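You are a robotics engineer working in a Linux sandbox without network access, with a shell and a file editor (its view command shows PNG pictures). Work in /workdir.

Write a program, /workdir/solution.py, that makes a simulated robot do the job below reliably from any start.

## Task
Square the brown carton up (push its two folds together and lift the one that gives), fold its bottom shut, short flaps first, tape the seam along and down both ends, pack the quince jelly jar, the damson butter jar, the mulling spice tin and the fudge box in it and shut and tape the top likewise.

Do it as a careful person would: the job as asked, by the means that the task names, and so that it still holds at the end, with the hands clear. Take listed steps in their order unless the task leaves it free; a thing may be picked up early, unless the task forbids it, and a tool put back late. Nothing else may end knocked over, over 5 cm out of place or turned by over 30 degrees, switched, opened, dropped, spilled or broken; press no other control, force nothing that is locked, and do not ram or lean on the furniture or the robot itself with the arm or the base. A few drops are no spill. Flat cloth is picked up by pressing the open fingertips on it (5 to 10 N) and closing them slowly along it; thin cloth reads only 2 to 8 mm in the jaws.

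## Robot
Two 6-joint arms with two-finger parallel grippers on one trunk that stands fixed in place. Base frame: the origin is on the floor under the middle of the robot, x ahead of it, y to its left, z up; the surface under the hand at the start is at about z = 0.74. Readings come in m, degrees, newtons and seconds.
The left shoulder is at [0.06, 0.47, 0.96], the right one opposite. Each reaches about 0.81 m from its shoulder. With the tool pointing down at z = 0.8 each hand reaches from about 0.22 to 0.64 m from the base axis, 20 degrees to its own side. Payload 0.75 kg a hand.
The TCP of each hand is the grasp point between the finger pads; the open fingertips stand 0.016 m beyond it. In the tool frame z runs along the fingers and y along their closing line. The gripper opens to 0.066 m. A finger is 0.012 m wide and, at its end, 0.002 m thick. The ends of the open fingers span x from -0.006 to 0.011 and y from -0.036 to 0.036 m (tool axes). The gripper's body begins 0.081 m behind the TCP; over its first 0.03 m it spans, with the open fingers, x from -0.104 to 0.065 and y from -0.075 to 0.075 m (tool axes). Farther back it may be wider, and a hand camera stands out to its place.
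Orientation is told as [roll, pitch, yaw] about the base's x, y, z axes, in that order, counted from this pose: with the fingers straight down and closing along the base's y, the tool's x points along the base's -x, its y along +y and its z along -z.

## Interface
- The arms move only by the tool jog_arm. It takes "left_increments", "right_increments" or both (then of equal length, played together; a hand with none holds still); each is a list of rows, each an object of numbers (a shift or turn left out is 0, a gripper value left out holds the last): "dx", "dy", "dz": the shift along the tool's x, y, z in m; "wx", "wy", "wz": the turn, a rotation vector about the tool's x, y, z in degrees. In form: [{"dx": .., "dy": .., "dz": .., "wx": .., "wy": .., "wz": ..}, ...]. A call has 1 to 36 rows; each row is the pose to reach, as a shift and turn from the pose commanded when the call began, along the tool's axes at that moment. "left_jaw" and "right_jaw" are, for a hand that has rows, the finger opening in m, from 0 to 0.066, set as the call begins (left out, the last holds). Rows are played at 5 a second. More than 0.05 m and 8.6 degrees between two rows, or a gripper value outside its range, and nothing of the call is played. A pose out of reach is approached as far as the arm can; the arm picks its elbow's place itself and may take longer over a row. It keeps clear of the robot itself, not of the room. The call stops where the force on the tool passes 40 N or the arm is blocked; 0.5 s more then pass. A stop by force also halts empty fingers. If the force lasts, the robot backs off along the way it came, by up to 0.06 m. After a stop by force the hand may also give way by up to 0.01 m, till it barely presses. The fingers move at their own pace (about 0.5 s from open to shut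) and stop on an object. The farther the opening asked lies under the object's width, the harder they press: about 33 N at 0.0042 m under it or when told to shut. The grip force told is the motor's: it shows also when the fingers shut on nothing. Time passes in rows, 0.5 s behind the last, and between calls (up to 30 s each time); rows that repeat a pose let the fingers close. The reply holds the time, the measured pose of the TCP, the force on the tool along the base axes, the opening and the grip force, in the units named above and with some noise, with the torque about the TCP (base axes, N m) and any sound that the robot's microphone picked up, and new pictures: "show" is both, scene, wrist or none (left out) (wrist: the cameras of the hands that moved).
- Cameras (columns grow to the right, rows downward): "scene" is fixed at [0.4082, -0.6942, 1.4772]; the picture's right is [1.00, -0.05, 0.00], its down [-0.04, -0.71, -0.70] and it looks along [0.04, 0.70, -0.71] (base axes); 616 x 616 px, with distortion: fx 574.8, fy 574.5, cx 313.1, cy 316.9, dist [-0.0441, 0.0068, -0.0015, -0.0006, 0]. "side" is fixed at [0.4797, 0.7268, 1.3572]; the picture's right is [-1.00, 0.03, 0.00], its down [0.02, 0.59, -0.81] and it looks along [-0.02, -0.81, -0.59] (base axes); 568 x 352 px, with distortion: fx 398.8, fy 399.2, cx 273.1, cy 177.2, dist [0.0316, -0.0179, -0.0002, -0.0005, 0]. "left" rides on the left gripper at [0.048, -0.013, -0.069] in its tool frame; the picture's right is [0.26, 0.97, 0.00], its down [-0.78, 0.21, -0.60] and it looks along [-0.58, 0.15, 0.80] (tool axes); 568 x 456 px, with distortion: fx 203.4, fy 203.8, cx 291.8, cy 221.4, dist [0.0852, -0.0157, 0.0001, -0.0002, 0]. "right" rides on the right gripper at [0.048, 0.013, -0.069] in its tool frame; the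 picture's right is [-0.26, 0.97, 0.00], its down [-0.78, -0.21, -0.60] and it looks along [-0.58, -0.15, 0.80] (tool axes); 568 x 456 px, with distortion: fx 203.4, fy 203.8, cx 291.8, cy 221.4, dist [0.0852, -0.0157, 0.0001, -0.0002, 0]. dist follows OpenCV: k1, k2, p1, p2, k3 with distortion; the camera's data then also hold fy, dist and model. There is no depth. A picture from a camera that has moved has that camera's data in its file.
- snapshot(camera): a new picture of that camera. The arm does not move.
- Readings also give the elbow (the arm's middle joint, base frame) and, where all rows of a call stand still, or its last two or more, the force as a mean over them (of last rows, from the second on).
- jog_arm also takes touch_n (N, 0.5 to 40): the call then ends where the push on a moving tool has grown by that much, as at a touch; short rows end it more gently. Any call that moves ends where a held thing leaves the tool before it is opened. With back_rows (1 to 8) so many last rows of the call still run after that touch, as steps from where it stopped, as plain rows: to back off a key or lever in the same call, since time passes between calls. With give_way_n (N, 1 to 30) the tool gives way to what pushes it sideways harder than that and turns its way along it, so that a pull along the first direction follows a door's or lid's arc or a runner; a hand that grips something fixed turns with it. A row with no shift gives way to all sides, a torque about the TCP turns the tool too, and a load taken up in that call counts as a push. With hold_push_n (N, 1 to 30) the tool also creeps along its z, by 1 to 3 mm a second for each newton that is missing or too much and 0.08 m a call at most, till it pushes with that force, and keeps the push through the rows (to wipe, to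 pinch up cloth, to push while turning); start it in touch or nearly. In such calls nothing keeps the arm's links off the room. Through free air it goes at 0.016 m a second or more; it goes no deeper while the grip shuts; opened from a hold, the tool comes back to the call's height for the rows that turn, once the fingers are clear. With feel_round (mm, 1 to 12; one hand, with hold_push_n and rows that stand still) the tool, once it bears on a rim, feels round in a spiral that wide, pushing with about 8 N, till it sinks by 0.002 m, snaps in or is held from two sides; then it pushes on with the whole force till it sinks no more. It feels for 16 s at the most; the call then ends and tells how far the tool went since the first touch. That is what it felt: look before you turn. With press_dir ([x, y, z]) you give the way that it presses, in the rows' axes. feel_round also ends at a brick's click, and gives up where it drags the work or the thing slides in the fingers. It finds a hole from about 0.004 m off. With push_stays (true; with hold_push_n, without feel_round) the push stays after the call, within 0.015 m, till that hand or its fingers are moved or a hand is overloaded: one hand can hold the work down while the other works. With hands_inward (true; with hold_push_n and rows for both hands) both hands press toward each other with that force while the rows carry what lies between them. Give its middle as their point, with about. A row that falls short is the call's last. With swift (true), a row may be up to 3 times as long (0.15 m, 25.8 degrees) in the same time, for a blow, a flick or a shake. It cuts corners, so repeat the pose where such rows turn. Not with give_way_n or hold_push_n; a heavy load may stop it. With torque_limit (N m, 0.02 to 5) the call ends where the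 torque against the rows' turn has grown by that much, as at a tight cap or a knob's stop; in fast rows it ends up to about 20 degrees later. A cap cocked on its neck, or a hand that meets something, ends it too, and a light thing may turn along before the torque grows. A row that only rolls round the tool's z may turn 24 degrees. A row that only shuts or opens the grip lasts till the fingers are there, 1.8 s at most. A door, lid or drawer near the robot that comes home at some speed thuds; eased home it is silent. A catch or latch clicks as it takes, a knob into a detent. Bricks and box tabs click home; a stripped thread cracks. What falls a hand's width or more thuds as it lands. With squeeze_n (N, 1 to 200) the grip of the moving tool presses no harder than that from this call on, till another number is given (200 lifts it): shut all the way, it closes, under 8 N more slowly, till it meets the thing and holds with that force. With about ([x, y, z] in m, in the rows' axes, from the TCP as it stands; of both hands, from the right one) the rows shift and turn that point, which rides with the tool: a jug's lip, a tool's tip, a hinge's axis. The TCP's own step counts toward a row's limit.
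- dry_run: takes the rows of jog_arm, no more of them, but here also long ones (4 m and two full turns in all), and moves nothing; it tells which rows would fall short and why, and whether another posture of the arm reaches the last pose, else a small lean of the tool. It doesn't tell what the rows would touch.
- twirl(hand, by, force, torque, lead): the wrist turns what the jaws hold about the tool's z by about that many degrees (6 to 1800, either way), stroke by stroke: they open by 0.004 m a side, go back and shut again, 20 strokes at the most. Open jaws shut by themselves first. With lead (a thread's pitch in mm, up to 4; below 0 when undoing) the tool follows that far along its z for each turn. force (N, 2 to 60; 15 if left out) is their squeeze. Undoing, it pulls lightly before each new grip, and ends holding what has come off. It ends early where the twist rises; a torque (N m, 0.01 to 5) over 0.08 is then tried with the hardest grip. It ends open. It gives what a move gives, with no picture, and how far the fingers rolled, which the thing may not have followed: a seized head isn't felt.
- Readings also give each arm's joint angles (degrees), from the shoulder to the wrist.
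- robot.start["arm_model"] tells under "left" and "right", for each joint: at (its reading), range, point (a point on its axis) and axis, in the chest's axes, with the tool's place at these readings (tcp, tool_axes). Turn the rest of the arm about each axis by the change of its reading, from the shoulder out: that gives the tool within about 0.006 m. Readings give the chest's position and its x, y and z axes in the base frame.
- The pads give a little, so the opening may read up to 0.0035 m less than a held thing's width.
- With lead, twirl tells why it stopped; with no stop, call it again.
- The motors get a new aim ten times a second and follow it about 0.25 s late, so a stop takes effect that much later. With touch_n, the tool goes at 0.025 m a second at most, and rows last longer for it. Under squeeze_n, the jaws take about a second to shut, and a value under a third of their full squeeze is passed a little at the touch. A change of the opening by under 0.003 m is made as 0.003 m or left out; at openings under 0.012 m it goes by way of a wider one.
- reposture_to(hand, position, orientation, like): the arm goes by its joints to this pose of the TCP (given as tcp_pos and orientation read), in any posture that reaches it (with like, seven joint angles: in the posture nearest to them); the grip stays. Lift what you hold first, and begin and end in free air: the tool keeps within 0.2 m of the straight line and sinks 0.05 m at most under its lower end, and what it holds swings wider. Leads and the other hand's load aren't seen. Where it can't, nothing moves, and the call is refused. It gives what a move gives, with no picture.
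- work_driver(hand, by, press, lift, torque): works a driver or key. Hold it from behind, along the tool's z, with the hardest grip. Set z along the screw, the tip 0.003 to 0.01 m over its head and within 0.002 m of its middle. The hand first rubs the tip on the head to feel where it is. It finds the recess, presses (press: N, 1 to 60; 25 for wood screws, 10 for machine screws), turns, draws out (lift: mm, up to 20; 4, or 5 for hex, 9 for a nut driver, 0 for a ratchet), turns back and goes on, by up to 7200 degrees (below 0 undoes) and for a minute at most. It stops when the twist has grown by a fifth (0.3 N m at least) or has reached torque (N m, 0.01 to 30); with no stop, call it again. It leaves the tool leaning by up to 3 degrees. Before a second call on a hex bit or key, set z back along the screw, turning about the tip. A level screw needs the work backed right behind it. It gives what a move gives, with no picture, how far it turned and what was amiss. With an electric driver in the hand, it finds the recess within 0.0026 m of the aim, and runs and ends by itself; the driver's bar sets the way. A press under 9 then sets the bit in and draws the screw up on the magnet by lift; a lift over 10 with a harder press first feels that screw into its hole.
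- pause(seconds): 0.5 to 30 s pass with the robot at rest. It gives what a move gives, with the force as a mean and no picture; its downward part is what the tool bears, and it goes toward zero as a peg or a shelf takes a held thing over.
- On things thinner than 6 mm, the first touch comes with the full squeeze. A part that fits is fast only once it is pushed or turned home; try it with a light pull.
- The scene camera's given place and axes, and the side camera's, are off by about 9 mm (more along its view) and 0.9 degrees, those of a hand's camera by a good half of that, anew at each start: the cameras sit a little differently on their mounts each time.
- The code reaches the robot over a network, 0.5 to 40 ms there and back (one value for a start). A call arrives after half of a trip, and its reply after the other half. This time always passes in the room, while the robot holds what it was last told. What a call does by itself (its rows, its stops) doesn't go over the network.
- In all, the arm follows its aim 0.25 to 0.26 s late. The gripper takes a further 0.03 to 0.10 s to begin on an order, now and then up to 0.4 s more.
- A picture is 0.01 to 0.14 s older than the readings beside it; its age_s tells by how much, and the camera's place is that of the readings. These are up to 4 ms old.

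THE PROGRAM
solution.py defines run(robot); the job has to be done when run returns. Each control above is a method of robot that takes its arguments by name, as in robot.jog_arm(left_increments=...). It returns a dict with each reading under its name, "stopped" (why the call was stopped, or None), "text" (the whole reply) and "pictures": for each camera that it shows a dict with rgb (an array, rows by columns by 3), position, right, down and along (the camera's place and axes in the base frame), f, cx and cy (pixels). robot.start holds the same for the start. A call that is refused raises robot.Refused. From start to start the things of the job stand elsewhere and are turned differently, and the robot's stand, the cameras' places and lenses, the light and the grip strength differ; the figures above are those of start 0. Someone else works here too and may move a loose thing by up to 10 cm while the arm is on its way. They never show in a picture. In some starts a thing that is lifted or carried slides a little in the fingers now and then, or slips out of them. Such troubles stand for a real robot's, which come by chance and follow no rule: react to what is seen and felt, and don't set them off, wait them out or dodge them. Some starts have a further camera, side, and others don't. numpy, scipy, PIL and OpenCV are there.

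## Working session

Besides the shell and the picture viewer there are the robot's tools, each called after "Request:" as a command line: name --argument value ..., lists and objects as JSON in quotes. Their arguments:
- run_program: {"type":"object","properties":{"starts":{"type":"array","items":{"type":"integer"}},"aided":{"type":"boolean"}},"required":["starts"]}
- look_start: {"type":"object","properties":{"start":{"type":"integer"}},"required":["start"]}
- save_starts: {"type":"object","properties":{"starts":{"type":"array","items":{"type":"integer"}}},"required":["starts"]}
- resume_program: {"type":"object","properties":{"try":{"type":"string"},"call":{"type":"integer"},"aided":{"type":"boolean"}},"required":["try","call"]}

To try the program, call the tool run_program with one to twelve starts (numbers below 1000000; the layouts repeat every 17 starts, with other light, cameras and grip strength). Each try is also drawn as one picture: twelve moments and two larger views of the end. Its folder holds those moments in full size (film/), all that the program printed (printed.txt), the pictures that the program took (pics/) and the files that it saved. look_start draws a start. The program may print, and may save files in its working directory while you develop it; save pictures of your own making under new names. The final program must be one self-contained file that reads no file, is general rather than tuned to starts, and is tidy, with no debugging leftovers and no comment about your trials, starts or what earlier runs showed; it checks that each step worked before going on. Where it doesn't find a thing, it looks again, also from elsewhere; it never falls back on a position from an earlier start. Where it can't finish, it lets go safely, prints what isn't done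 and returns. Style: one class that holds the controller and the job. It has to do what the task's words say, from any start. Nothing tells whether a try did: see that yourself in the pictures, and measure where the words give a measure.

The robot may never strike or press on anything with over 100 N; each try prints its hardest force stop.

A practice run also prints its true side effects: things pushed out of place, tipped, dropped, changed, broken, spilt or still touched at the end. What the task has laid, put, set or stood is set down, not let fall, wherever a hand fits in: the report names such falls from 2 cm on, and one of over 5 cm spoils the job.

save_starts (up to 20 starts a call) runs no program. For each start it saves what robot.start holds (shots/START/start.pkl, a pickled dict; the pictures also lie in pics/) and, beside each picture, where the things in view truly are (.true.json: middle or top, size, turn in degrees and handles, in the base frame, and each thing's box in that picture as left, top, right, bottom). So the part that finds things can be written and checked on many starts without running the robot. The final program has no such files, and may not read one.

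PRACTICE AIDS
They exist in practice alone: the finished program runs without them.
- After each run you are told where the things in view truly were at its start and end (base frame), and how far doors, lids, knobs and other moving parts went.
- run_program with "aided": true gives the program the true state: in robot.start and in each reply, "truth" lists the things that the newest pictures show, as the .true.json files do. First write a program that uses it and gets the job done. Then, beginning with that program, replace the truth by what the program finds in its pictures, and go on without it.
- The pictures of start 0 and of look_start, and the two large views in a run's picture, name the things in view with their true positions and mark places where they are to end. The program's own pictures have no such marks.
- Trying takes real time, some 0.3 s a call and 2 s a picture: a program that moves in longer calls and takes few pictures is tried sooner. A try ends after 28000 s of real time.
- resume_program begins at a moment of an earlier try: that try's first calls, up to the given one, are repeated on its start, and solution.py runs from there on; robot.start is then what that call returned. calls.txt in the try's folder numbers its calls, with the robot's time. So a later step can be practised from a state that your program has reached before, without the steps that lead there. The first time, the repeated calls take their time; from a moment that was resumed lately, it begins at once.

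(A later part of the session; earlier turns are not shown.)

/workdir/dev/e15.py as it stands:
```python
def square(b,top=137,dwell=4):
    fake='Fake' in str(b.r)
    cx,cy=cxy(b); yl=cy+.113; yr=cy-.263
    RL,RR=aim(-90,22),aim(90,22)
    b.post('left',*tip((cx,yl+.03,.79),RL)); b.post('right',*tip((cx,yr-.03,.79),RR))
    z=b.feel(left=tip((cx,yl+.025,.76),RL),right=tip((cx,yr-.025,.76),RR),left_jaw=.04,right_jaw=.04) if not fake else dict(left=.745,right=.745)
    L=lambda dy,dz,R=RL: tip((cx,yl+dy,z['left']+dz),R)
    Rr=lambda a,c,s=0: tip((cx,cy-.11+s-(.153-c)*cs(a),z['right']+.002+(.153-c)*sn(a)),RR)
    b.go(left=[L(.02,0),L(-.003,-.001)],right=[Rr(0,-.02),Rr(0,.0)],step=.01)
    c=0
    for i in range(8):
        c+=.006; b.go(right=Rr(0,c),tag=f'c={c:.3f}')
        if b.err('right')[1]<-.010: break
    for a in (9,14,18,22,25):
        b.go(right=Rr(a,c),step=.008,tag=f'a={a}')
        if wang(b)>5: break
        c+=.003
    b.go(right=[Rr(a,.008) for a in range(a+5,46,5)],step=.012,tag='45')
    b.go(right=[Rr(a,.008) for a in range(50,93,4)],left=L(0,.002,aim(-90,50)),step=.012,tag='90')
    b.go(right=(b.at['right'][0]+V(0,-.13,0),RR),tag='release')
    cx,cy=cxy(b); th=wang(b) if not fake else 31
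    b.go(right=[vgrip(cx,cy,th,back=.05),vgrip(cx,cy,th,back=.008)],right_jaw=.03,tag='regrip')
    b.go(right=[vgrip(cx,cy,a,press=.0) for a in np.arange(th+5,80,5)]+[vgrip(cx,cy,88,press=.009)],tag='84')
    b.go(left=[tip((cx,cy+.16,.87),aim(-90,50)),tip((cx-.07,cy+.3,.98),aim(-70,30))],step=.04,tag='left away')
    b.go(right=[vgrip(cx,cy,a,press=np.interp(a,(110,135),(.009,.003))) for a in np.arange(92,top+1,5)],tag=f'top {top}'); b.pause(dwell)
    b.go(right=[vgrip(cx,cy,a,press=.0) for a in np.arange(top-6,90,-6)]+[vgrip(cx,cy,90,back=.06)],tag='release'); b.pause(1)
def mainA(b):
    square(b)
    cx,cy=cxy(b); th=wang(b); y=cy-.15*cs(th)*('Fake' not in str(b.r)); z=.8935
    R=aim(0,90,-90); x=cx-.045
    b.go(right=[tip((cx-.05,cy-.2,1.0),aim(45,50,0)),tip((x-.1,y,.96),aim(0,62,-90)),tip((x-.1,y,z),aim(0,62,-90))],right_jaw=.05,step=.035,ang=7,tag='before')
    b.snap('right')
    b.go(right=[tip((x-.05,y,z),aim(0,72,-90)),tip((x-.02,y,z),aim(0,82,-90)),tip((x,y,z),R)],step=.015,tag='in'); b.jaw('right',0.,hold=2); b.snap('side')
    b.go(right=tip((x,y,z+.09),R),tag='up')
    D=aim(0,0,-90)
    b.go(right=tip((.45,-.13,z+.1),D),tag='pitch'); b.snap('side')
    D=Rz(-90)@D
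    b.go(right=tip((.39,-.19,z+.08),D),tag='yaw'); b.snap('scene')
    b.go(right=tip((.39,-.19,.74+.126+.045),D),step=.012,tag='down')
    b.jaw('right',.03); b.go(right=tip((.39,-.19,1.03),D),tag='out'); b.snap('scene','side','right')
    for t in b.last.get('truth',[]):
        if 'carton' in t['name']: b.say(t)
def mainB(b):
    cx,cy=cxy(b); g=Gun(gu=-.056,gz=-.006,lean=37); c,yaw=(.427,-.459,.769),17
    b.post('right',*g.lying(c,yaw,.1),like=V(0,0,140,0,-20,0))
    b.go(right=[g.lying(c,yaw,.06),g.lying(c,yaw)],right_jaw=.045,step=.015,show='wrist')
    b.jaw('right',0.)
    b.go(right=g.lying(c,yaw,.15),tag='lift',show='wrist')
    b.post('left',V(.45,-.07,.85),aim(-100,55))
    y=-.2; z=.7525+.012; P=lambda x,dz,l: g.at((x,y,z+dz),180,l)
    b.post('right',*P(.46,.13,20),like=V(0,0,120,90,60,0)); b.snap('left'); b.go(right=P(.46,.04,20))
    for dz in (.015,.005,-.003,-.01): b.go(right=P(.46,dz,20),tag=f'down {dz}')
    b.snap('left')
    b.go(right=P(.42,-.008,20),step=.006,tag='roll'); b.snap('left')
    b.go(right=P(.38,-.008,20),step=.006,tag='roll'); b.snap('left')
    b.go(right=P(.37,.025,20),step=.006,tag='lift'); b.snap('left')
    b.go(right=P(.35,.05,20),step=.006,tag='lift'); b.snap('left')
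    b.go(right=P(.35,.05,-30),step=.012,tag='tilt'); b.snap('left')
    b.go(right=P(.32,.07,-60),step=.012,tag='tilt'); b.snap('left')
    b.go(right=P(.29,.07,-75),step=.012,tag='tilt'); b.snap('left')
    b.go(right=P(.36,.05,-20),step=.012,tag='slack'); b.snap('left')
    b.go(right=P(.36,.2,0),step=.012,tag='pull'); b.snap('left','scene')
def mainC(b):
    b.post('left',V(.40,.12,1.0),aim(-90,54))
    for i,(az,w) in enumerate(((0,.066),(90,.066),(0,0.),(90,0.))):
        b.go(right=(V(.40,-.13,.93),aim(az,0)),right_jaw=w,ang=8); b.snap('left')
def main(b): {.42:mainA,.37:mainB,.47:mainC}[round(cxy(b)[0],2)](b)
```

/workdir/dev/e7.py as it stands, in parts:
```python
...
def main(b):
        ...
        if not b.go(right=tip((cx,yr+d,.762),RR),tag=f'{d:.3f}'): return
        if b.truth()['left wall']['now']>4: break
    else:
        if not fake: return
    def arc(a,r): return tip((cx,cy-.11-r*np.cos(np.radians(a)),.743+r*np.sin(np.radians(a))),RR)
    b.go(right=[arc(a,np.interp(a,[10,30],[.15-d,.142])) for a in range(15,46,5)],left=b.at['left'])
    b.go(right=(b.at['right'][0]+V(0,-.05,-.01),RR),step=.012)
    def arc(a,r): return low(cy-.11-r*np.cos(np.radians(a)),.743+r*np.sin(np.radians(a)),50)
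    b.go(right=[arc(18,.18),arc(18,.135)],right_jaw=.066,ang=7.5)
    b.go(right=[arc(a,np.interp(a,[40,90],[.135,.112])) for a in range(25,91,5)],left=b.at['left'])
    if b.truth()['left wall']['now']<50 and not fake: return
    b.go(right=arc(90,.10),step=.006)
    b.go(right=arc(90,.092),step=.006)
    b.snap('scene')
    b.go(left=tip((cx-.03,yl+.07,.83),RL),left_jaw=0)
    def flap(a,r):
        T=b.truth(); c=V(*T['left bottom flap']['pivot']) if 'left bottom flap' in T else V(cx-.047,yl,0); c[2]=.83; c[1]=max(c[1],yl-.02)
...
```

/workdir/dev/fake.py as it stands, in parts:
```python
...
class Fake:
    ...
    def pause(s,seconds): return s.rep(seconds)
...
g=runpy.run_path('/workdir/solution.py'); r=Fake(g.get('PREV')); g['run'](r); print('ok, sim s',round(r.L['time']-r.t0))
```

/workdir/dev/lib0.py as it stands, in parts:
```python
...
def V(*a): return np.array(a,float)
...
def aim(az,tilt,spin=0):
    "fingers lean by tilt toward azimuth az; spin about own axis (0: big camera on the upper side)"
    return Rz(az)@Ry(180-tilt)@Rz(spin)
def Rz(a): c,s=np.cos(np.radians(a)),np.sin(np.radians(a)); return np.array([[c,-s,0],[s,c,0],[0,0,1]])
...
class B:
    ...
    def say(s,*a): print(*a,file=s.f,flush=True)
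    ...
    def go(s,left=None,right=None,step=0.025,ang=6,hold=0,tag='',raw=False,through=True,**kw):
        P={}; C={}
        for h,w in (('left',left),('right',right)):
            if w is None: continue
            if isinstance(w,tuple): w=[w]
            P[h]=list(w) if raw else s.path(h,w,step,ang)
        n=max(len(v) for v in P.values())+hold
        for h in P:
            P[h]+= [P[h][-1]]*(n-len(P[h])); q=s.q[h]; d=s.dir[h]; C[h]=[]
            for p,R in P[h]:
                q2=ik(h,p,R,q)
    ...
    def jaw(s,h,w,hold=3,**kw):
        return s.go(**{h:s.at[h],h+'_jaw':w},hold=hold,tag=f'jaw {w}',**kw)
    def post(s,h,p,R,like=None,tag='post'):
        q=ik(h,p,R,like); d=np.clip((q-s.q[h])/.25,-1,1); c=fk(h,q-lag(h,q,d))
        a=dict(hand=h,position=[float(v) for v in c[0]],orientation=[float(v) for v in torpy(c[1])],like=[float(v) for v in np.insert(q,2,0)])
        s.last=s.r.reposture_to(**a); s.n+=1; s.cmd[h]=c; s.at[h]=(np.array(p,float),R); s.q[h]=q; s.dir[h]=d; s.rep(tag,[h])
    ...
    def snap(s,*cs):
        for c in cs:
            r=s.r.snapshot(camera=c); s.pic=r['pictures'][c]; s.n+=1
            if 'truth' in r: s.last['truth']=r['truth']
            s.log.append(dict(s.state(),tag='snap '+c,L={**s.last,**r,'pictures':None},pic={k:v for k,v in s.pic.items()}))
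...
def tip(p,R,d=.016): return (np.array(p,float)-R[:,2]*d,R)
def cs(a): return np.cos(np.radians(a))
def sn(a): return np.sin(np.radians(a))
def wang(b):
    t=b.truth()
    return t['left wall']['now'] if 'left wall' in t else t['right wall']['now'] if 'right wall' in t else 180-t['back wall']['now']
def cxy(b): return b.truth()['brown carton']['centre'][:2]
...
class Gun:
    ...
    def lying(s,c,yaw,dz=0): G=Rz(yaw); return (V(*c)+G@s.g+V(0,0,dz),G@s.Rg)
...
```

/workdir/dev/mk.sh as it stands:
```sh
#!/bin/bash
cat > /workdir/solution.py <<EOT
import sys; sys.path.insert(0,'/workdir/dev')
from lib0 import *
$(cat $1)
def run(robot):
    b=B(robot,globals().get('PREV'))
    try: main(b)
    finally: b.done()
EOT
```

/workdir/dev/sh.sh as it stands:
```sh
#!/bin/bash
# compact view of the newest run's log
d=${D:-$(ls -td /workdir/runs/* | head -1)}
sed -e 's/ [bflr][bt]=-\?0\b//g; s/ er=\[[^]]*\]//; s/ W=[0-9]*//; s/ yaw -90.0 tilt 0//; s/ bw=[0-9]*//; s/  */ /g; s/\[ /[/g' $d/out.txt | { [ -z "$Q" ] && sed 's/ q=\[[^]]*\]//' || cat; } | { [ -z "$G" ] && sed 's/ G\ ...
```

View /tmp/m.png

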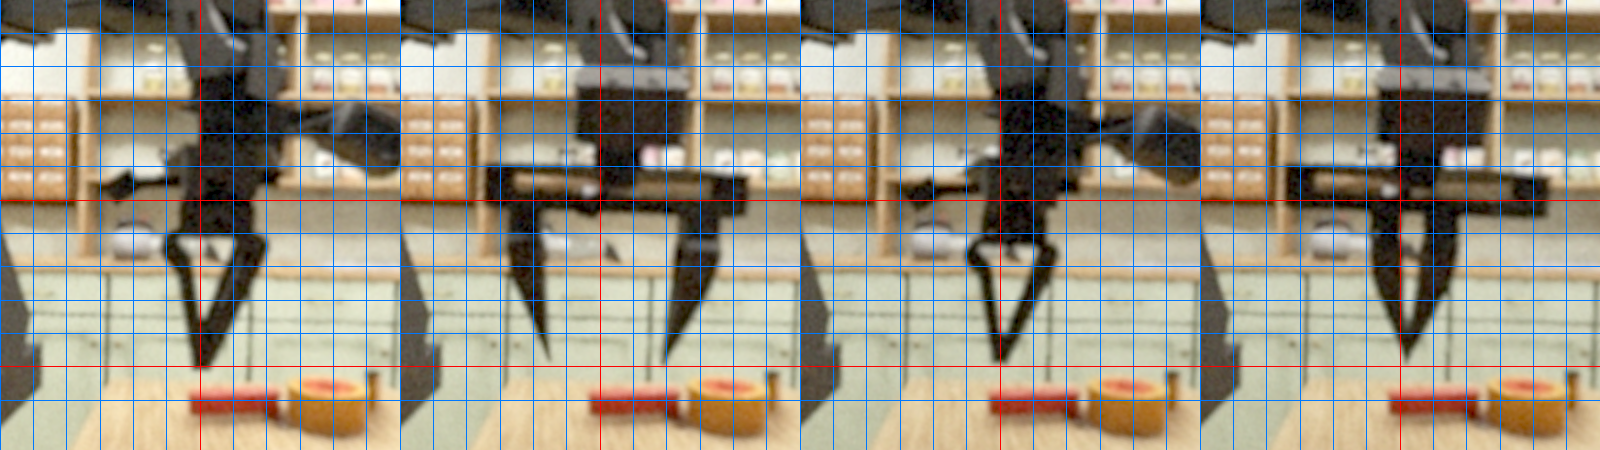

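```bash
cd /workdir; python3 - <<'EOF'
s=open('dev/sq.py').read()
i=s.index("    b.go(right=[Rr(a,.008) for a in range(50,93,4)]")
s=s[:i]+"""    def Rw(a):
        if a>90: return Rr(a,.027)
        p,R=Rr(a,.008); return (p-V(0,0,np.interp(a,(45,90),(0,.019))),R)
    b.go(right=[Rw(a) for a in range(50,91,4)],left=L(-.002,.002,aim(-90,55)),step=.012,tag='90')
    for t in range(100,top+1,10): b.go(right=[Rw(a) for a in (t-5,t)],step=.012,tag=f'{t}')
    b.pause(dwell)
    b.go(right=[Rw(a) for a in range(top-10,49,-10)]+[(Rw(50)[0]+V(0,-.05,.04),RR)],tag='release')
    b.go(left=[tip((cx,cy+.16,.87),aim(-90,50)),tip((cx-.07,cy+.3,.98),aim(-70,30))],step=.04,tag='left away')
"""
s=s.replace('def square(b,top=137,dwell=4)','def square(b,top=130,dwell=2)')
open('dev/sq.py','w').write(s)
e=open('dev/e15.py').read(); e=e[e.index('def mainB'):e.index('def mainC')].replace('right_jaw=.045','right_jaw=.066')
A='''
def mainA(b):
    square(b); fake='Fake' in str(b.r)
    cx,cy=cxy(b); th=60 if fake else wang(b); y=cy-.15*cs(th); z=.745+.15*sn(th)
    R=aim(0,88,-90); x=cx-.033
    b.go(right=[tip((cx-.07,cy-.25,.97),aim(45,50,0)),tip((x-.12,y,.96),aim(0,58,-90)),tip((x-.11,y,z),aim(0,58,-90))],right_jaw=.066,step=.035,ang=7,tag='before')
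    b.snap('right')
    b.go(right=[tip((x-.06,y,z),aim(0,70,-90)),tip((x-.03,y,z),aim(0,80,-90)),tip((x,y,z),R)],step=.015,tag='in'); b.jaw('right',0.,hold=2); b.snap('side')
    b.go(right=tip((x,y,z+.11),R),tag='up')
    D=aim(0,0,-90)
    b.go(right=tip((.45,-.13,.99),D),tag='pitch'); b.snap('side')
    D=Rz(-90)@D
    b.go(right=tip((.39,-.19,.97),D),tag='yaw'); b.snap('scene')
    b.go(right=tip((.39,-.19,.74+.126+.04),D),step=.012,tag='down'); b.snap('scene','side','left')
    for t in b.last.get('truth',[]):
        if 'carton' in t['name']: b.say(t)
'''
open('dev/e16.py','w').write(s+A+e+"def main(b): {.42:mainA,.37:mainB}[round(cxy(b)[0],2)](b)\n")
EOF
bash dev/mk.sh dev/e16.py; python3 dev/fake.py 1;python3 dev/fake.py 4
```

```text
ok, sim s 38
Traceback (most recent call last):
  File "/workdir/dev/fake.py", line 41, in <module>
    g=runpy.run_path('/workdir/solution.py'); r=Fake(g.get('PREV')); g['run'](r); print('ok, sim s',round(r.L['time']-r.t0))
                                                                     ~~~~~~~~^^^
  File "/workdir/solution.py", line 68, in run
    try: main(b)
         ~~~~^^^
  File "/workdir/solution.py", line 65, in main
    def main(b): {.42:mainA,.37:mainB}[round(cxy(b)[0],2)](b)
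                 ~~~~~~~~~~~~~~~~~~~~~~~~~~~~~~~~~~~~~~~~~^^^
  File "/workdir/solution.py", line 31, in mainA
    square(b); fake='Fake' in str(b.r)
    ~~~~~~^^^
  File "/workdir/solution.py", line 28, in square
    b.go(left=[tip((cx,cy+.16,.87),aim(-90,50)),tip((cx-.07,cy+.3,.98),aim(-70,30))],step=.04,tag='left away')
    ~~~~^^^^^^^^^^^^^^^^^^^^^^^^^^^^^^^^^^^^^^^^^^^^^^^^^^^^^^^^^^^^^^^^^^^^^^^^^^^^^^^^^^^^^^^^^^^^^^^^^^^^^^
  File "/workdir/dev/lib0.py", line 118, in go
    s.last=s.r.jog_arm(**a); s.n+=1
           ~~~~~~~~~~~^^^^^
  File "/workdir/dev/fake.py", line 30, in jog_arm
    assert np.linalg.norm(q-pp)<.05 and np.linalg.norm(torv(pR.T@Q))<8.6,('row too long',q-pp,torv(pR.T@Q))
           ^^^^^^^^^^^^^^^^^^^^^^^^^^^^^^^^^^^^^^^^^^^^^^^^^^^^^^^^^^^^^
AssertionError: ('row too long', array([0.0035, 0.0091, 0.0508]), array([-0.7469,  0.1711,  1.1514]))
```

Request:
run_program --starts '[1,4]' --aided true

```text
start 1: the program crashed; ended at 29 s after 21 calls; force stops 1, the hardest at 40 N; side effects: none; picture: runs/020_start1/film.png
truly, at the start (base frame, m): brown carton middle [0.42, -0.14, 0.742], turned -90.0 degrees; quince jelly jar middle [0.458, 0.311, 0.784], turned -84.0 degrees; brown carton inside top [0.375, -0.14, 0.818], turned -90.0 degrees; damson butter jar middle [0.459, 0.221, 0.784], turned -84.0 degrees; mulling spice tin middle [0.358, 0.31, 0.773], turned -98.0 degrees; fudge box middle [0.359, 0.22, 0.766], turned -87.0 degrees; brown carton left bottom flap middle [0.335, -0.105, 0.748], turned to 0.0 degrees (shut 90.0, open 0.0); brown carton front bottom flap middle [0.331, -0.14, 0.742], turned to 0.0 degrees (shut 90.0, open 0.0); preserves board middle [0.409, 0.265, 0.744], turned -90.0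 degrees; brown carton left wall middle [0.42, -0.105, 0.748], turned to 2.0 degrees (shut 90.0, open 0.0); brown carton back bottom flap middle [0.331, -0.29, 0.751], turned to 0.0 degrees (shut 90.0, open 0.0); brown carton right bottom flap middle [0.335, -0.325, 0.744], turned to -0.0 degrees (shut 90.0, open 0.0); brown carton back wall middle [0.42, -0.29, 0.751], turned to 178.0 degrees (shut 90.0, open 0.0); brown carton left top flap middle [0.505, -0.105, 0.748], turned to 0.0 degrees (shut 90.0, open 0.0); brown carton front top flap middle [0.509, -0.14, 0.742], turned to 0.0 degrees (shut 90.0, open 0.0); brown carton right wall middle [0.42, -0.325, 0.744], turned to 2.0 degrees (shut 90.0, open 0.0)
truly, at the end (base frame, m): brown carton middle [0.429, -0.138, 0.742], turned -93.0 degrees; quince jelly jar middle [0.458, 0.311, 0.784], turned -84.0 degrees; brown carton inside top [0.385, -0.136, 0.818], turned -93.0 degrees; damson butter jar middle [0.459, 0.221, 0.784], turned -84.0 degrees; mulling spice tin middle [0.358, 0.31, 0.773], turned -98.0 degrees; fudge box middle [0.359, 0.22, 0.766], turned -87.0 degrees; brown carton left wall middle [0.435, -0.042, 0.817], turned to 78.0 degrees (shut 90.0, open 0.0); brown carton left top flap middle [0.52, -0.047, 0.817], turned to -0.0 degrees (shut 90.0, open 0.0); brown carton left bottom flap middle [0.35, -0.037, 0.817], turned to -0.0 degrees (shut 90.0, open 0.0); brown carton front top flap middle [0.518, -0.143, 0.742], turned to 0.1 degrees (shut 90.0, open 0.0); brown carton front bottom flap middle [0.34, -0.133, 0.742], turned to 0.1 degrees (shut 90.0, open 0.0); brown carton right wall middle [0.422, -0.265, 0.817], turned to 78.0 degrees (shut 90.0, open 0.0); brown carton right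 top flap middle [0.507, -0.27, 0.816], turned to 0.0 degrees (shut 90.0, open 0.0); brown carton right bottom flap middle [0.337, -0.261, 0.816], turned to 0.0 degrees (shut 90.0, open 0.0); brown carton back wall middle [0.427, -0.169, 0.892], turned to 102.0 degrees (shut 90.0, open 0.0); brown carton back top flap middle [0.516, -0.174, 0.892], turned to 0.1 degrees (shut 90.0, open 0.0)
truly, parts that move: brown carton left bottom flap turns from 90 (shut) to 0 (open) degrees: 0 at the start, 0 to 0 on the way, -0 at the end; brown carton front bottom flap turns from 90 (shut) to 0 (open) degrees: 0 at the start, 0 to 0.1 on the way, 0.1 at the end; brown carton left wall turns from 90 (shut) to 0 (open) degrees: 2 at the start, 2 to 128.2 on the way, 78 at the end; brown carton back bottom flap turns from 90 (shut) to 0 (open) degrees: 0 at the start, 0 to 0.1 on the way, 0.1 at the end; brown carton right bottom flap turns from 90 (shut) to 0 (open) degrees: -0 at the start, -0 to -0 on the way, 0 at the end; brown carton back wall turns from 90 (shut) to 0 (open) degrees: 178 at the start, 51.8 to 178 on the way, 102 at the end; brown carton left top flap turns from 90 (shut) to 0 (open) degrees: 0 at the start, 0 to 0 on the way, -0 at the end; brown carton front top flap turns from 90 (shut) to 0 (open) degrees: 0 at the start, 0 to 0.1 on the way, 0.1 at the end
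Traceback (most recent call last):
  File "solution.py", line 68, in run
    try: main(b)
         ~~~~^^^
  File "solution.py", line 65, in main
    def main(b): {.42:mainA,.37:mainB}[round(cxy(b)[0],2)](b)
                 ~~~~~~~~~~~~~~~~~~~~~~~~~~~~~~~~~~~~~~~~~^^^
  File "solution.py", line 31, in mainA
    square(b); fake='Fake' in str(b.r)
    ~~~~~~^^^
  File "solution.py", line 28, in square
    b.go(left=[tip((cx,cy+.16,.87),aim(-90,50)),tip((cx-.07,cy+.3,.98),aim(-70,30))],step=.04,tag='left away')
    ~~~~^^^^^^^^^^^^^^^^^^^^^^^^^^^^^^^^^^^^^^^^^^^^^^^^^^^^^^^^^^^^^^^^^^^^^^^^^^^^^^^^^^^^^^^^^^^^^^^^^^^^^^
  File "/workdir/dev/lib0.py", line 118, in go
    s.last=s.r.jog_arm(**a); s.n+=1
           ~~~~~~~~~~~^^^^^
Refused: row 1 steps farther than a row can; nothing moved

start 4: the program crashed; ended at 11 s after 6 calls; force stops 0; side effects: gift gun is still touched; picture: runs/020_start4/film.png
truly, at the start (base frame, m): brown carton middle [0.37, -0.04, 0.742], turned -90.0 degrees; quince jelly jar middle [0.446, 0.358, 0.784], turned -79.0 degrees; brown carton inside top [0.325, -0.04, 0.818], turned -90.0 degrees; damson butter jar middle [0.453, 0.268, 0.784], turned -79.0 degrees; mulling spice tin middle [0.347, 0.35, 0.773], turned -93.0 degrees; fudge box middle [0.354, 0.26, 0.766], turned -82.0 degrees; brown carton left wall middle [0.37, -0.005, 0.748], turned to 2.0 degrees (shut 90.0, open 0.0); brown carton left bottom flap middle [0.285, -0.005, 0.748], turned to 0.0 degrees (shut 90.0, open 0.0); brown carton front bottom flap middle [0.281, -0.04, 0.742], turned to 0.0 degrees (shut 90.0, open 0.0); brown carton left top flap middle [0.455, -0.005, 0.748], turned to 0.0 degrees (shut 90.0, open 0.0); brown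 carton front top flap middle [0.459, -0.04, 0.742], turned to 0.0 degrees (shut 90.0, open 0.0); brown carton back wall middle [0.37, -0.19, 0.751], turned to 178.0 degrees (shut 90.0, open 0.0); brown carton back bottom flap middle [0.281, -0.19, 0.751], turned to 0.0 degrees (shut 90.0, open 0.0); brown carton back top flap middle [0.459, -0.19, 0.751], turned to 0.0 degrees (shut 90.0, open 0.0); preserves board middle [0.4, 0.309, 0.744], turned -85.0 degrees; carton leaflet middle [0.696, -0.008, 0.873], turned -107.0 degrees
truly, at the end (base frame, m): brown carton middle [0.37, -0.04, 0.742], turned -90.0 degrees; quince jelly jar middle [0.446, 0.358, 0.784], turned -79.0 degrees; brown carton inside top [0.325, -0.04, 0.818], turned -90.0 degrees; damson butter jar middle [0.453, 0.268, 0.784], turned -79.0 degrees; mulling spice tin middle [0.347, 0.35, 0.773], turned -93.0 degrees; fudge box middle [0.354, 0.26, 0.766], turned -82.0 degrees; red tape gun middle [0.41, -0.445, 0.902], turned 21.0 degrees; brown carton front top flap middle [0.459, -0.04, 0.742], turned to 0.0 degrees (shut 90.0, open 0.0); brown carton left top flap middle [0.455, -0.005, 0.748], turned to 0.0 degrees (shut 90.0, open 0.0); brown carton left wall middle [0.37, -0.005, 0.748], turned to 2.0 degrees (shut 90.0, open 0.0); brown carton back top flap middle [0.459, -0.19, 0.751], turned to 0.0 degrees (shut 90.0, open 0.0); brown carton back wall middle [0.37, -0.19, 0.751], turned to 178.0 degrees (shut 90.0, open 0.0); brown carton right top flap middle [0.455, -0.225, 0.744], turned to -0.0 degrees (shut 90.0, open 0.0); brown carton front bottom flap middle [0.281, -0.04, 0.742], turned to 0.0 degrees (shut 90.0, open 0.0); brown carton left bottom flap middle [0.285, -0.005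, 0.748], turned to 0.0 degrees (shut 90.0, open 0.0); brown carton right wall middle [0.37, -0.225, 0.744], turned to 2.0 degrees (shut 90.0, open 0.0)
truly, parts that move: brown carton left wall turns from 90 (shut) to 0 (open) degrees: 2 at the start, 2 to 2 on the way, 2 at the end; brown carton left bottom flap turns from 90 (shut) to 0 (open) degrees: 0 at the start, 0 to 0 on the way, 0 at the end; brown carton front bottom flap turns from 90 (shut) to 0 (open) degrees: 0 at the start, 0 to 0 on the way, 0 at the end; brown carton left top flap turns from 90 (shut) to 0 (open) degrees: 0 at the start, 0 to 0 on the way, 0 at the end; brown carton front top flap turns from 90 (shut) to 0 (open) degrees: 0 at the start, 0 to 0 on the way, 0 at the end; brown carton back wall turns from 90 (shut) to 0 (open) degrees: 178 at the start, 178 to 178 on the way, 178 at the end; brown carton back bottom flap turns from 90 (shut) to 0 (open) degrees: 0 at the start, 0 to 0 on the way, 0 at the end; brown carton back top flap turns from 90 (shut) to 0 (open) degrees: 0 at the start, 0 to 0 on the way, 0 at the end
Traceback (most recent call last):
  File "solution.py", line 68, in run
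    try: main(b)
         ~~~~^^^
  File "solution.py", line 65, in main
    def main(b): {.42:mainA,.37:mainB}[round(cxy(b)[0],2)](b)
                 ~~~~~~~~~~~~~~~~~~~~~~~~~~~~~~~~~~~~~~~~~^^^
  File "solution.py", line 53, in mainB
    b.post('right',*P(.46,.13,20),like=V(0,0,120,90,60,0)); b.snap('left'); b.go(right=P(.46,.04,20))
    ~~~~~~^^^^^^^^^^^^^^^^^^^^^^^^^^^^^^^^^^^^^^^^^^^^^^^^
  File "/workdir/dev/lib0.py", line 135, in post
    s.last=s.r.reposture_to(**a); s.n+=1; s.cmd[h]=c; s.at[h]=(np.array(p,float),R); s.q[h]=q; s.dir[h]=d; s.rep(tag,[h])
           ~~~~~~~~~~~~~~~~^^^^^
Refused: it found no way there; nothing moved
```

```bash
cd /workdir; D=runs/020_start1 bash dev/sh.sh | tail -n +13 | cut -c1-200 | head -24; echo; D=runs/020_start4 G=1 bash dev/sh.sh | sed 's/ lw=2//; s/ rw=2//; s/C\[0.37, -0.04, 0.742\]//'| cut -c1-200
```

```text
[11] a=9 t=12.9 C[0.42, -0.134, 0.747] yaw -91.0 tilt 3 lw=2 rw=2  | r p=[0.422 -0.402 0.781] e=[2 -12 -2] F=[9 -12 -9] w=0.0401 g=0
[12] a=14 t=13.8 C[0.42, -0.134, 0.742] yaw -91.0 tilt 0 lw=12 rw=12  | r p=[0.42 -0.398 0.79 ] e=[0 -14 -3] F=[2 -13 -7] w=0.0401 g=0
[13] 45 t=16.7 C[0.421, -0.135, 0.743] yaw -91.0 tilt 0 lw=41 rw=41  | r p=[0.421 -0.365 0.861] e=[1 -5 -1] F=[-2 -5 -8] w=0.0401 g=0
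[14] 90 t=19.6 C[0.422, -0.137, 0.746] yaw -91.0 tilt 2 lw=94 rw=94  | l p=[0.429 -0.007 0.753] e=[9 9 -3] F=[3 4 5] w=0.0403 g=0 | r p=[0.424 -0.251 0.911] e=[5 5 23] F=[-14 -6 23] w=0.0403 g=1
[15] 100 t=20.6 C[0.422, -0.137, 0.746] yaw -91.0 tilt 2 lw=104 rw=104  | r p=[0.425 -0.227 0.908] e=[5 7 22] F=[-11 -4 20] w=0.0401 g=0
[16] 110 t=21.5 C[0.427, -0.139, 0.748] yaw -92.0 tilt 3 lw=110 rw=110  | r p=[0.428 -0.216 0.905] e=[8 -4 25] F=[-17 -19 27] w=0.0408 g=3
[17] 120 t=22.4 stopped in row 2 (right hand): the force on the tool passed its limit at 40 N (the readings are from after the stop); the commanded pose is now the measured one C[0.431, -0.144, 0.742]
[18] 130 t=23.9 C[0.429, -0.14, 0.742] yaw -93.0 tilt 0 lw=128 rw=128  | r p=[0.424 -0.177 0.872] e=[4 -2 14] F=[-11 -11 4] w=0.0401 g=0 | > stops so far: 1, the hardest at 40 N
[19] pause t=26.4 C[0.429, -0.14, 0.742] yaw -93.0 tilt 0 lw=128 rw=128  | > stops so far: 1, the hardest at 40 N
[20] release t=29.3 C[0.429, -0.138, 0.742] yaw -93.0 tilt 0 lw=78 rw=78  | r p=[0.42 -0.4 0.918] e=[0 0 7] F=[-2 1 -9] w=0.0401 g=0 | > stops so far: 1, the hardest at 40 N


[1] post t=3.0  G[0.427, -0.459, 0.769] yaw 17.0 tilt 0  | r p=[0.38 -0.491 0.862] e=[1 0 -1] F=[14 -2 -5] w=0.066 g=0
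[2] t=5.0  G[0.427, -0.458, 0.769] yaw 17.0 tilt 0  | r p=[0.38 -0.492 0.765] e=[2 -1 2] F=[-8 1 8] w=0.066 g=0
[3] jaw 0.0 t=6.7  G[0.419, -0.435, 0.769] yaw 22.0 tilt 0  | r p=[0.383 -0.492 0.765] e=[4 -1 2] F=[-7 0 7] w=0.0219 g=24
[4] lift t=8.6  G[0.41, -0.445, 0.901] yaw 21.0 tilt 5  | r p=[0.375 -0.49 0.907] e=[-3 1 -6] F=[1 3 -13] w=0.0216 g=24
[5] post t=10.8  G[0.41, -0.445, 0.902] yaw 21.0 tilt 5  | l p=[0.451 -0.069 0.852] e=[1 1 2] F=[-15 15 5] w=0.066 g=0
```

```bash
cd /workdir; python3 - <<'EOF'
s=open('dev/lib0.py').read()
s=s.replace("        P={}; C={}\n","        P={}; C={}; step=min(step,.032); ang=min(ang,6.5)\n")
open('dev/lib0.py','w').write(s)
e=open('dev/e16.py').read()
e=e.replace("""        if a>90: return Rr(a,.027)
        p,R=Rr(a,.008); return (p-V(0,0,np.interp(a,(45,90),(0,.019))),R)""","        return Rr(a,np.interp(a,(60,90),(.008,.013)))")
e=e.replace("g=Gun(gu=-.056,gz=-.006,lean=37)","g=Gun(gu=-.05,gz=-.006,lean=0)").replace(",like=V(0,0,140,0,-20,0))",")")
e=e.replace("b.go(right=g.lying(c,yaw,.15),tag='lift',show='wrist')","b.go(right=g.lying(c,yaw,.2),tag='lift',show='wrist'); g=Gun(-.05,-.006,41)")
e=e.replace("b.post('right',*P(.46,.13,20),like=V(0,0,120,90,60,0));","b.go(right=P(.46,.08,20),tag='carry');")
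open('dev/e16.py','w').write(e)
EOF
bash dev/mk.sh dev/e16.py; python3 dev/fake.py 1;python3 dev/fake.py 4; grep -o 'q=.*' /tmp/fk/out.txt | tr '\n' ' '
```

```text
ok, sim s 56
ok, sim s 40
q=[ -4   5 123   0  51 -21] q=[ -4  21 126   0  32 -21] q=[ -4  21 126   0  32 -21] q=[ -4  -5 112   0  71 -21] q=[ 42  57  53  62  52 -91] q=[ 21  -1 109  56  48  72] q=[ 21   3 114  62  44  62] q=[ 21   6 116  67  42  56] q=[ 21   7 117  69  42  53] q=[ 21   8 117  70  41  51] q=[ 21   9 118  72  41  49] q=[ 24   1 126  75  38  48] q=[ 28  -5 133  78  35  46] q=[ 29 -11 131  68  37  59] q=[ 31 -17 132  62  38  69] q=[ 15  33  76  55  86 106] q=[ 13  58  50  63 105 130] q=[ 13  66  51  68 109 135] q=[16 22 86 53 78 99] q=[ 21  -2  85  46  78 108] 
```

Request:
run_program --starts '[1,4]' --aided true

```text
start 1: the program ran to its end; ended at 52 s after 34 calls; force stops 1, the hardest at 40 N; side effects: gift carton back is still touched; gift carton back bottom is still touched; picture: runs/021_start1/film.png
truly, at the start (base frame, m): brown carton middle [0.42, -0.14, 0.742], turned -90.0 degrees; quince jelly jar middle [0.458, 0.311, 0.784], turned -84.0 degrees; brown carton inside top [0.375, -0.14, 0.818], turned -90.0 degrees; damson butter jar middle [0.459, 0.221, 0.784], turned -84.0 degrees; mulling spice tin middle [0.358, 0.31, 0.773], turned -98.0 degrees; fudge box middle [0.359, 0.22, 0.766], turned -87.0 degrees; brown carton left bottom flap middle [0.335, -0.105, 0.748], turned to 0.0 degrees (shut 90.0, open 0.0); brown carton front bottom flap middle [0.331, -0.14, 0.742], turned to 0.0 degrees (shut 90.0, open 0.0); preserves board middle [0.409, 0.265, 0.744], turned -90.0 degrees; brown carton left wall middle [0.42, -0.105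, 0.748], turned to 2.0 degrees (shut 90.0, open 0.0); brown carton back bottom flap middle [0.331, -0.29, 0.751], turned to 0.0 degrees (shut 90.0, open 0.0); brown carton right bottom flap middle [0.335, -0.325, 0.744], turned to -0.0 degrees (shut 90.0, open 0.0); brown carton back wall middle [0.42, -0.29, 0.751], turned to 178.0 degrees (shut 90.0, open 0.0); brown carton left top flap middle [0.505, -0.105, 0.748], turned to 0.0 degrees (shut 90.0, open 0.0); brown carton front top flap middle [0.509, -0.14, 0.742], turned to 0.0 degrees (shut 90.0, open 0.0); brown carton right wall middle [0.42, -0.325, 0.744], turned to 2.0 degrees (shut 90.0, open 0.0)
truly, at the end (base frame, m): brown carton middle [0.411, -0.036, 0.871], turned -180.0 degrees; quince jelly jar middle [0.458, 0.311, 0.784], turned -84.0 degrees; brown carton inside top [0.412, -0.113, 0.916], turned -180.0 degrees; damson butter jar middle [0.459, 0.221, 0.784], turned -84.0 degrees; mulling spice tin middle [0.358, 0.31, 0.773], turned -98.0 degrees; fudge box middle [0.359, 0.22, 0.766], turned -87.0 degrees; brown carton back bottom flap middle [0.383, -0.186, 0.961], turned to 0.7 degrees (shut 90.0, open 0.0); brown carton back wall middle [0.38, -0.187, 0.872], turned to 102.0 degrees (shut 90.0, open 0.0); brown carton right bottom flap middle [0.286, -0.111, 0.96], turned to -0.0 degrees (shut 90.0, open 0.0); brown carton right wall middle [0.284, -0.112, 0.875], turned to 78.0 degrees (shut 90.0, open 0.0); brown carton left bottom flap middle [0.509, -0.111, 0.954], turned to -0.1 degrees (shut 90.0, open 0.0); brown carton back top flap middle [0.378, -0.187, 0.784], turned to 0.0 degrees (shut 90.0, open 0.0); brown carton left wall middle [0.507, -0.112, 0.869], turned to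 78.0 degrees (shut 90.0, open 0.0); brown carton front bottom flap middle [0.413, -0.036, 0.96], turned to 0.1 degrees (shut 90.0, open 0.0); brown carton right top flap middle [0.281, -0.112, 0.79], turned to -0.0 degrees (shut 90.0, open 0.0); brown carton left top flap middle [0.505, -0.112, 0.784], turned to -0.1 degrees (shut 90.0, open 0.0)
truly, parts that move: brown carton left bottom flap turns from 90 (shut) to 0 (open) degrees: 0 at the start, -0.1 to 0 on the way, -0.1 at the end; brown carton front bottom flap turns from 90 (shut) to 0 (open) degrees: 0 at the start, 0 to 0.1 on the way, 0.1 at the end; brown carton left wall turns from 90 (shut) to 0 (open) degrees: 2 at the start, 2 to 135 on the way, 78 at the end; brown carton back bottom flap turns from 90 (shut) to 0 (open) degrees: 0 at the start, 0 to 0.9 on the way, 0.7 at the end; brown carton right bottom flap turns from 90 (shut) to 0 (open) degrees: -0 at the start, -0 to -0 on the way, -0 at the end; brown carton back wall turns from 90 (shut) to 0 (open) degrees: 178 at the start, 45 to 178 on the way, 102 at the end; brown carton left top flap turns from 90 (shut) to 0 (open) degrees: 0 at the start, -0.1 to 0 on the way, -0.1 at the end; brown carton front top flap turns from 90 (shut) to 0 (open) degrees: 0 at the start, 0 to 0.7 on the way, 0.7 at the end

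start 4: the program ran to its end; ended at 39 s after 32 calls; force stops 0; side effects: gift gun is still touched; picture: runs/021_start4/film.png
truly, at the start (base frame, m): brown carton middle [0.37, -0.04, 0.742], turned -90.0 degrees; quince jelly jar middle [0.446, 0.358, 0.784], turned -79.0 degrees; brown carton inside top [0.325, -0.04, 0.818], turned -90.0 degrees; damson butter jar middle [0.453, 0.268, 0.784], turned -79.0 degrees; mulling spice tin middle [0.347, 0.35, 0.773], turned -93.0 degrees; fudge box middle [0.354, 0.26, 0.766], turned -82.0 degrees; brown carton left wall middle [0.37, -0.005, 0.748], turned to 2.0 degrees (shut 90.0, open 0.0); brown carton left bottom flap middle [0.285, -0.005, 0.748], turned to 0.0 degrees (shut 90.0, open 0.0); brown carton front bottom flap middle [0.281, -0.04, 0.742], turned to 0.0 degrees (shut 90.0, open 0.0); brown carton left top flap middle [0.455, -0.005, 0.748], turned to 0.0 degrees (shut 90.0, open 0.0); brown carton front top flap middle [0.459, -0.04, 0.742], turned to 0.0 degrees (shut 90.0, open 0.0); brown carton back wall middle [0.37, -0.19, 0.751], turned to 178.0 degrees (shut 90.0, open 0.0); brown carton back bottom flap middle [0.281, -0.19, 0.751], turned to 0.0 degrees (shut 90.0, open 0.0); brown carton back top flap middle [0.459, -0.19, 0.751], turned to 0.0 degrees (shut 90.0, open 0.0); preserves board middle [0.4, 0.309, 0.744], turned -85.0 degrees; carton leaflet middle [0.696, -0.008, 0.873], turned -107.0 degrees
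truly, at the end (base frame, m): brown carton middle [0.37, -0.04, 0.742], turned -90.0 degrees; quince jelly jar middle [0.446, 0.358, 0.784], turned -79.0 degrees; brown carton inside top [0.325, -0.04, 0.818], turned -90.0 degrees; damson butter jar middle [0.453, 0.268, 0.784], turned -79.0 degrees; mulling spice tin middle [0.347, 0.35, 0.773], turned -93.0 degrees; fudge box middle [0.354, 0.26, 0.766], turned -82.0 degrees; red tape gun middle [0.408, -0.216, 1.09], turned -92.0 degrees; brown carton front top flap middle [0.459, -0.04, 0.742], turned to 0.0 degrees (shut 90.0, open 0.0); brown carton left top flap middle [0.455, -0.005, 0.748], turned to 0.0 degrees (shut 90.0, open 0.0); brown carton left wall middle [0.37, -0.005, 0.748], turned to 2.0 degrees (shut 90.0, open 0.0); brown carton back top flap middle [0.459, -0.19, 0.751], turned to 0.4 degrees (shut 90.0, open 0.0); brown carton back wall middle [0.37, -0.19, 0.751], turned to 178.0 degrees (shut 90.0, open 0.0); brown carton front bottom flap middle [0.281, -0.04, 0.742], turned to 0.0 degrees (shut 90.0, open 0.0); brown carton left bottom flap middle [0.285, -0.005, 0.748], turned to 0.0 degrees (shut 90.0, open 0.0); brown carton back bottom flap middle [0.281, -0.19, 0.751], turned to 0.0 degrees (shut 90.0, open 0.0); carton leaflet middle [0.696, -0.008, 0.873], turned -107.0 degrees
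truly, parts that move: brown carton left wall turns from 90 (shut) to 0 (open) degrees: 2 at the start, 2 to 2 on the way, 2 at the end; brown carton left bottom flap turns from 90 (shut) to 0 (open) degrees: 0 at the start, 0 to 0 on the way, 0 at the end; brown carton front bottom flap turns from 90 (shut) to 0 (open) degrees: 0 at the start, 0 to 0 on the way, 0 at the end; brown carton left top flap turns from 90 (shut) to 0 (open) degrees: 0 at the start, 0 to 0 on the way, 0 at the end; brown carton front top flap turns from 90 (shut) to 0 (open) degrees: 0 at the start, 0 to 0 on the way, 0 at the end; brown carton back wall turns from 90 (shut) to 0 (open) degrees: 178 at the start, 178 to 178 on the way, 178 at the end; brown carton back bottom flap turns from 90 (shut) to 0 (open) degrees: 0 at the start, 0 to 0 on the way, 0 at the end; brown carton back top flap turns from 90 (shut) to 0 (open) degrees: 0 at the start, 0 to 0.5 on the way, 0.4 at the end
```

```bash
cd /workdir; D=runs/021_start1 bash dev/sh.sh | tail -n +14 | cut -c1-200 | head -18; echo; D=runs/021_start4 G=1 bash dev/sh.sh | sed 's/ lw=2//; s/ rw=2//; s/C\[0.37, -0.04, 0.742\]//'| cut -c1-200; python3 dev/mont.py n=4 runs/021_start4/pics/0[0-9][0-9]_left.png
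```

```text
[12] 45 t=16.2 C[0.419, -0.136, 0.744] yaw -91.0 tilt 1 lw=41 rw=41  | r p=[0.421 -0.366 0.862] e=[1 -6 -1] F=[-2 -5 -8] w=0.0401 g=0
[13] 90 t=19.1 C[0.418, -0.141, 0.746] yaw -91.0 tilt 2 lw=94 rw=94  | l p=[0.425 -0.011 0.754] e=[5 5 -2] F=[3 0 3] w=0.0401 g=0 | r p=[0.422 -0.256 0.91 ] e=[3 0 8] F=[-10 -5 9] w=0.0401 g=0
[14] 100 t=20.5 C[0.418, -0.141, 0.746] yaw -90.0 tilt 2 lw=104 rw=104  | r p=[0.423 -0.231 0.908] e=[3 1 7] F=[-11 -6 8] w=0.0401 g=0
[15] 110 t=21.8 C[0.423, -0.143, 0.748] yaw -92.0 tilt 3 lw=111 rw=111  | r p=[0.426 -0.218 0.904] e=[6 -10 10] F=[-14 -19 15] w=0.0406 g=2
[16] 120 t=23.1 C[0.426, -0.18, 0.759] yaw -92.0 tilt 9 lw=135 rw=135  | r p=[0.431 -0.209 0.884] e=[11 -23 0] F=[-12 -29 7] w=0.0398 g=0
[17] 130 t=24.2 stopped in row 3 (right hand): the force on the tool passed its limit at 40 N (the readings are from after the stop); the commanded pose is now the measured one C[0.427, -0.179, 0.759]
[18] pause t=26.7 C[0.427, -0.179, 0.759] yaw -92.0 tilt 9 lw=135 rw=135  | > stops so far: 1, the hardest at 40 N
[19] release t=30.0 C[0.43, -0.144, 0.742] yaw -94.0 tilt 0 lw=56 rw=56  | r p=[0.419 -0.397 0.918] e=[-1 2 4] F=[0 2 -8] w=0.0401 g=0 | > stops so far: 1, the hardest at 40 N
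[20] left away t=32.8 C[0.43, -0.144, 0.742] yaw -94.0 tilt 0 rw=56 | l p=[0.361 0.181 0.995] e=[14 13 1] F=[13 -8 0] w=0.0401 g=0 | > stops so far: 1, the hardest at 40 N
[21] before t=38.1 C[0.43, -0.144, 0.742] yaw -94.0 tilt 0 lw=56 rw=56  | r p=[0.274 -0.223 0.885] e=[0 4 6] F=[-2 4 6] w=0.066 g=0 | > stops so far: 1, the hardest at 40 N
[23] in t=40.3 C[0.437, -0.143, 0.742] yaw -91.0 tilt 0 bb=1 lw=58 rw=58  | r p=[0.381 -0.223 0.879] e=[0 3 8] F=[-4 -7 7] w=0.066 g=0 | > stops so far: 1, the hardest at 40 N
[24] jaw 0.0 t=41.8 C[0.436, -0.147, 0.743] yaw -91.0 tilt 1 bb=1 ft=1 lw=60 rw=60  | r p=[0.383 -0.223 0.878] e=[2 3 8] F=[-3 -7 9] w=0.0026 g=33 | > stops so far: 1, the hardest at 40 N
[26] up t=43.3 C[0.432, -0.195, 0.835] yaw -92.0 tilt 1 bb=1 lw=78 rw=78  | r p=[0.38 -0.227 0.985] e=[-1 0 4] F=[1 2 -10] w=0.0026 g=33 | > stops so far: 1, the hardest at 40 N
[27] pitch t=47.0 C[0.3, -0.109, 0.951] yaw -90.0 tilt 88 bb=1 lw=78 rw=78  | r p=[0.448 -0.129 1.016] e=[-2 1 10] F=[-16 -15 -8] w=0.0026 g=34 | > stops so far: 1, the hardest at 40 N
[29] yaw t=50.6 C[0.409, -0.037, 0.931] yaw -179.0 tilt 89 bb=1 lw=78 rw=78  | r p=[0.389 -0.189 0.992] e=[-1 1 6] F=[13 12 2] w=0.0026 g=34 | > stops so far: 1, the hardest at 40 N
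[31] down t=52.3 C[0.411, -0.036, 0.871] yaw -180.0 tilt 90 bb=1 lw=78 rw=78  | r p=[0.39 -0.189 0.931] e=[0 1 9] F=[2 2 5] w=0.0026 g=33 | > stops so far: 1, the hardest at 40 N |{'name': 'brown cart


[1] post t=2.2  G[0.427, -0.459, 0.769] yaw 17.0 tilt 0  | r p=[0.385 -0.489 0.862] e=[1 0 0] F=[15 -1 -2] w=0.066 g=0
[2] t=4.1  G[0.427, -0.459, 0.769] yaw 17.0 tilt 0  | r p=[0.387 -0.489 0.766] e=[3 0 3] F=[1 -1 7] w=0.066 g=0
[3] jaw 0.0 t=5.8  G[0.427, -0.457, 0.769] yaw 17.0 tilt 0  | r p=[0.387 -0.489 0.765] e=[3 0 2] F=[-1 0 8] w=0.0228 g=24
[4] lift t=8.1  G[0.42, -0.468, 0.922] yaw 14.0 tilt 41  | r p=[0.384 -0.491 0.956] e=[0 -2 -7] F=[0 2 -13] w=0.0216 g=24
[5] post t=10.4  G[0.42, -0.468, 0.924] yaw 14.0 tilt 41  | l p=[0.45 -0.069 0.851] e=[0 1 1] F=[-18 17 5] w=0.066 g=0
[6] carry t=14.6  G[0.452, -0.195, 0.97] yaw -19.0 tilt 83  | r p=[0.426 -0.193 1.027] e=[0 1 -9] F=[17 5 -4] w=0.0216 g=24
[8] t=15.5  G[0.451, -0.193, 0.937] yaw -16.0 tilt 83  | r p=[0.426 -0.192 0.993] e=[0 2 -3] F=[2 0 3] w=0.0216 g=24
[9] down 0.015 t=16.4 C[0.37, -0.04, 0.746] yaw -90.0 tilt 2 G[0.448, -0.192, 0.914] yaw -15.0 tilt 84  | r p=[0.424 -0.192 0.969] e=[-2 2 -2] F=[3 0 4] w=0.0216 g=24
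[10] down 0.005 t=17.1 C[0.37, -0.04, 0.746] yaw -90.0 tilt 2 G[0.451, -0.19, 0.914] yaw -13.0 tilt 84  | r p=[0.427 -0.191 0.968] e=[1 3 7] F=[3 -1 12] w=0.0219 g=24
[11] down -0.003 t=17.9 C[0.37, -0.04, 0.746] yaw -90.0 tilt 2 G[0.453, -0.189, 0.913] yaw -14.0 tilt 83  | r p=[0.428 -0.19 0.967] e=[2 4 14] F=[2 0 16] w=0.0219 g=24
[12] down -0.01 t=18.6 C[0.37, -0.04, 0.746] yaw -90.0 tilt 2 G[0.454, -0.195, 0.91] yaw -29.0 tilt 75  | r p=[0.429 -0.19 0.958] e=[3 4 12] F=[6 3 11] w=0.0225 g=24
[14] roll t=20.5 C[0.37, -0.04, 0.746] yaw -90.0 tilt 2 G[0.405, -0.211, 0.899] yaw -54.0 tilt 62  | r p=[0.385 -0.194 0.943] e=[-1 0 -5] F=[15 5 -6] w=0.0216 g=24
[16] roll t=22.4 C[0.37, -0.04, 0.746] yaw -90.0 tilt 2 G[0.368, -0.213, 0.899] yaw -54.0 tilt 62  | r p=[0.347 -0.195 0.942] e=[1 -1 -6] F=[14 4 -5] w=0.0216 g=24
[18] lift t=24.2  G[0.356, -0.215, 0.928] yaw -56.0 tilt 62  | r p=[0.334 -0.196 0.972] e=[-2 -2 -9] F=[1 0 -14] w=0.0216 g=24
[20] lift t=25.9  G[0.34, -0.215, 0.955] yaw -56.0 tilt 62  | r p=[0.316 -0.195 0.999] e=[0 -1 -7] F=[9 6 -8] w=0.0216 g=24
[22] tilt t=29.2  G[0.46, -0.22, 0.9] yaw -129.0 tilt 62  | r p=[0.474 -0.196 0.959] e=[-1 -2 -4] F=[-19 -4 -5] w=0.0216 g=25
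[24] tilt t=31.0  G[0.464, -0.216, 0.847] yaw -146.0 tilt 71  | r p=[0.502 -0.195 0.898] e=[0 -1 -3] F=[-27 -4 -1] w=0.0216 g=25
[26] tilt t=32.5 C[0.37, -0.04, 0.746] yaw -90.0 tilt 2 G[0.44, -0.214, 0.823] yaw -148.0 tilt 77  | r p=[0.489 -0.193 0.865] e=[5 1 13] F=[6 3 9] w=0.0219 g=24
[28] slack t=35.5  G[0.45, -0.221, 0.915] yaw -119.0 tilt 60  | r p=[0.457 -0.196 0.974] e=[0 -2 -9] F=[21 5 -5] w=0.0216 g=24
[30] pull t=39.2  G[0.408, -0.216, 1.09] yaw -92.0 tilt 58  | r p=[0.394 -0.192 1.145] e=[0 2 -11] F=[1 0 -13] w=0.0216 g=24
12
```

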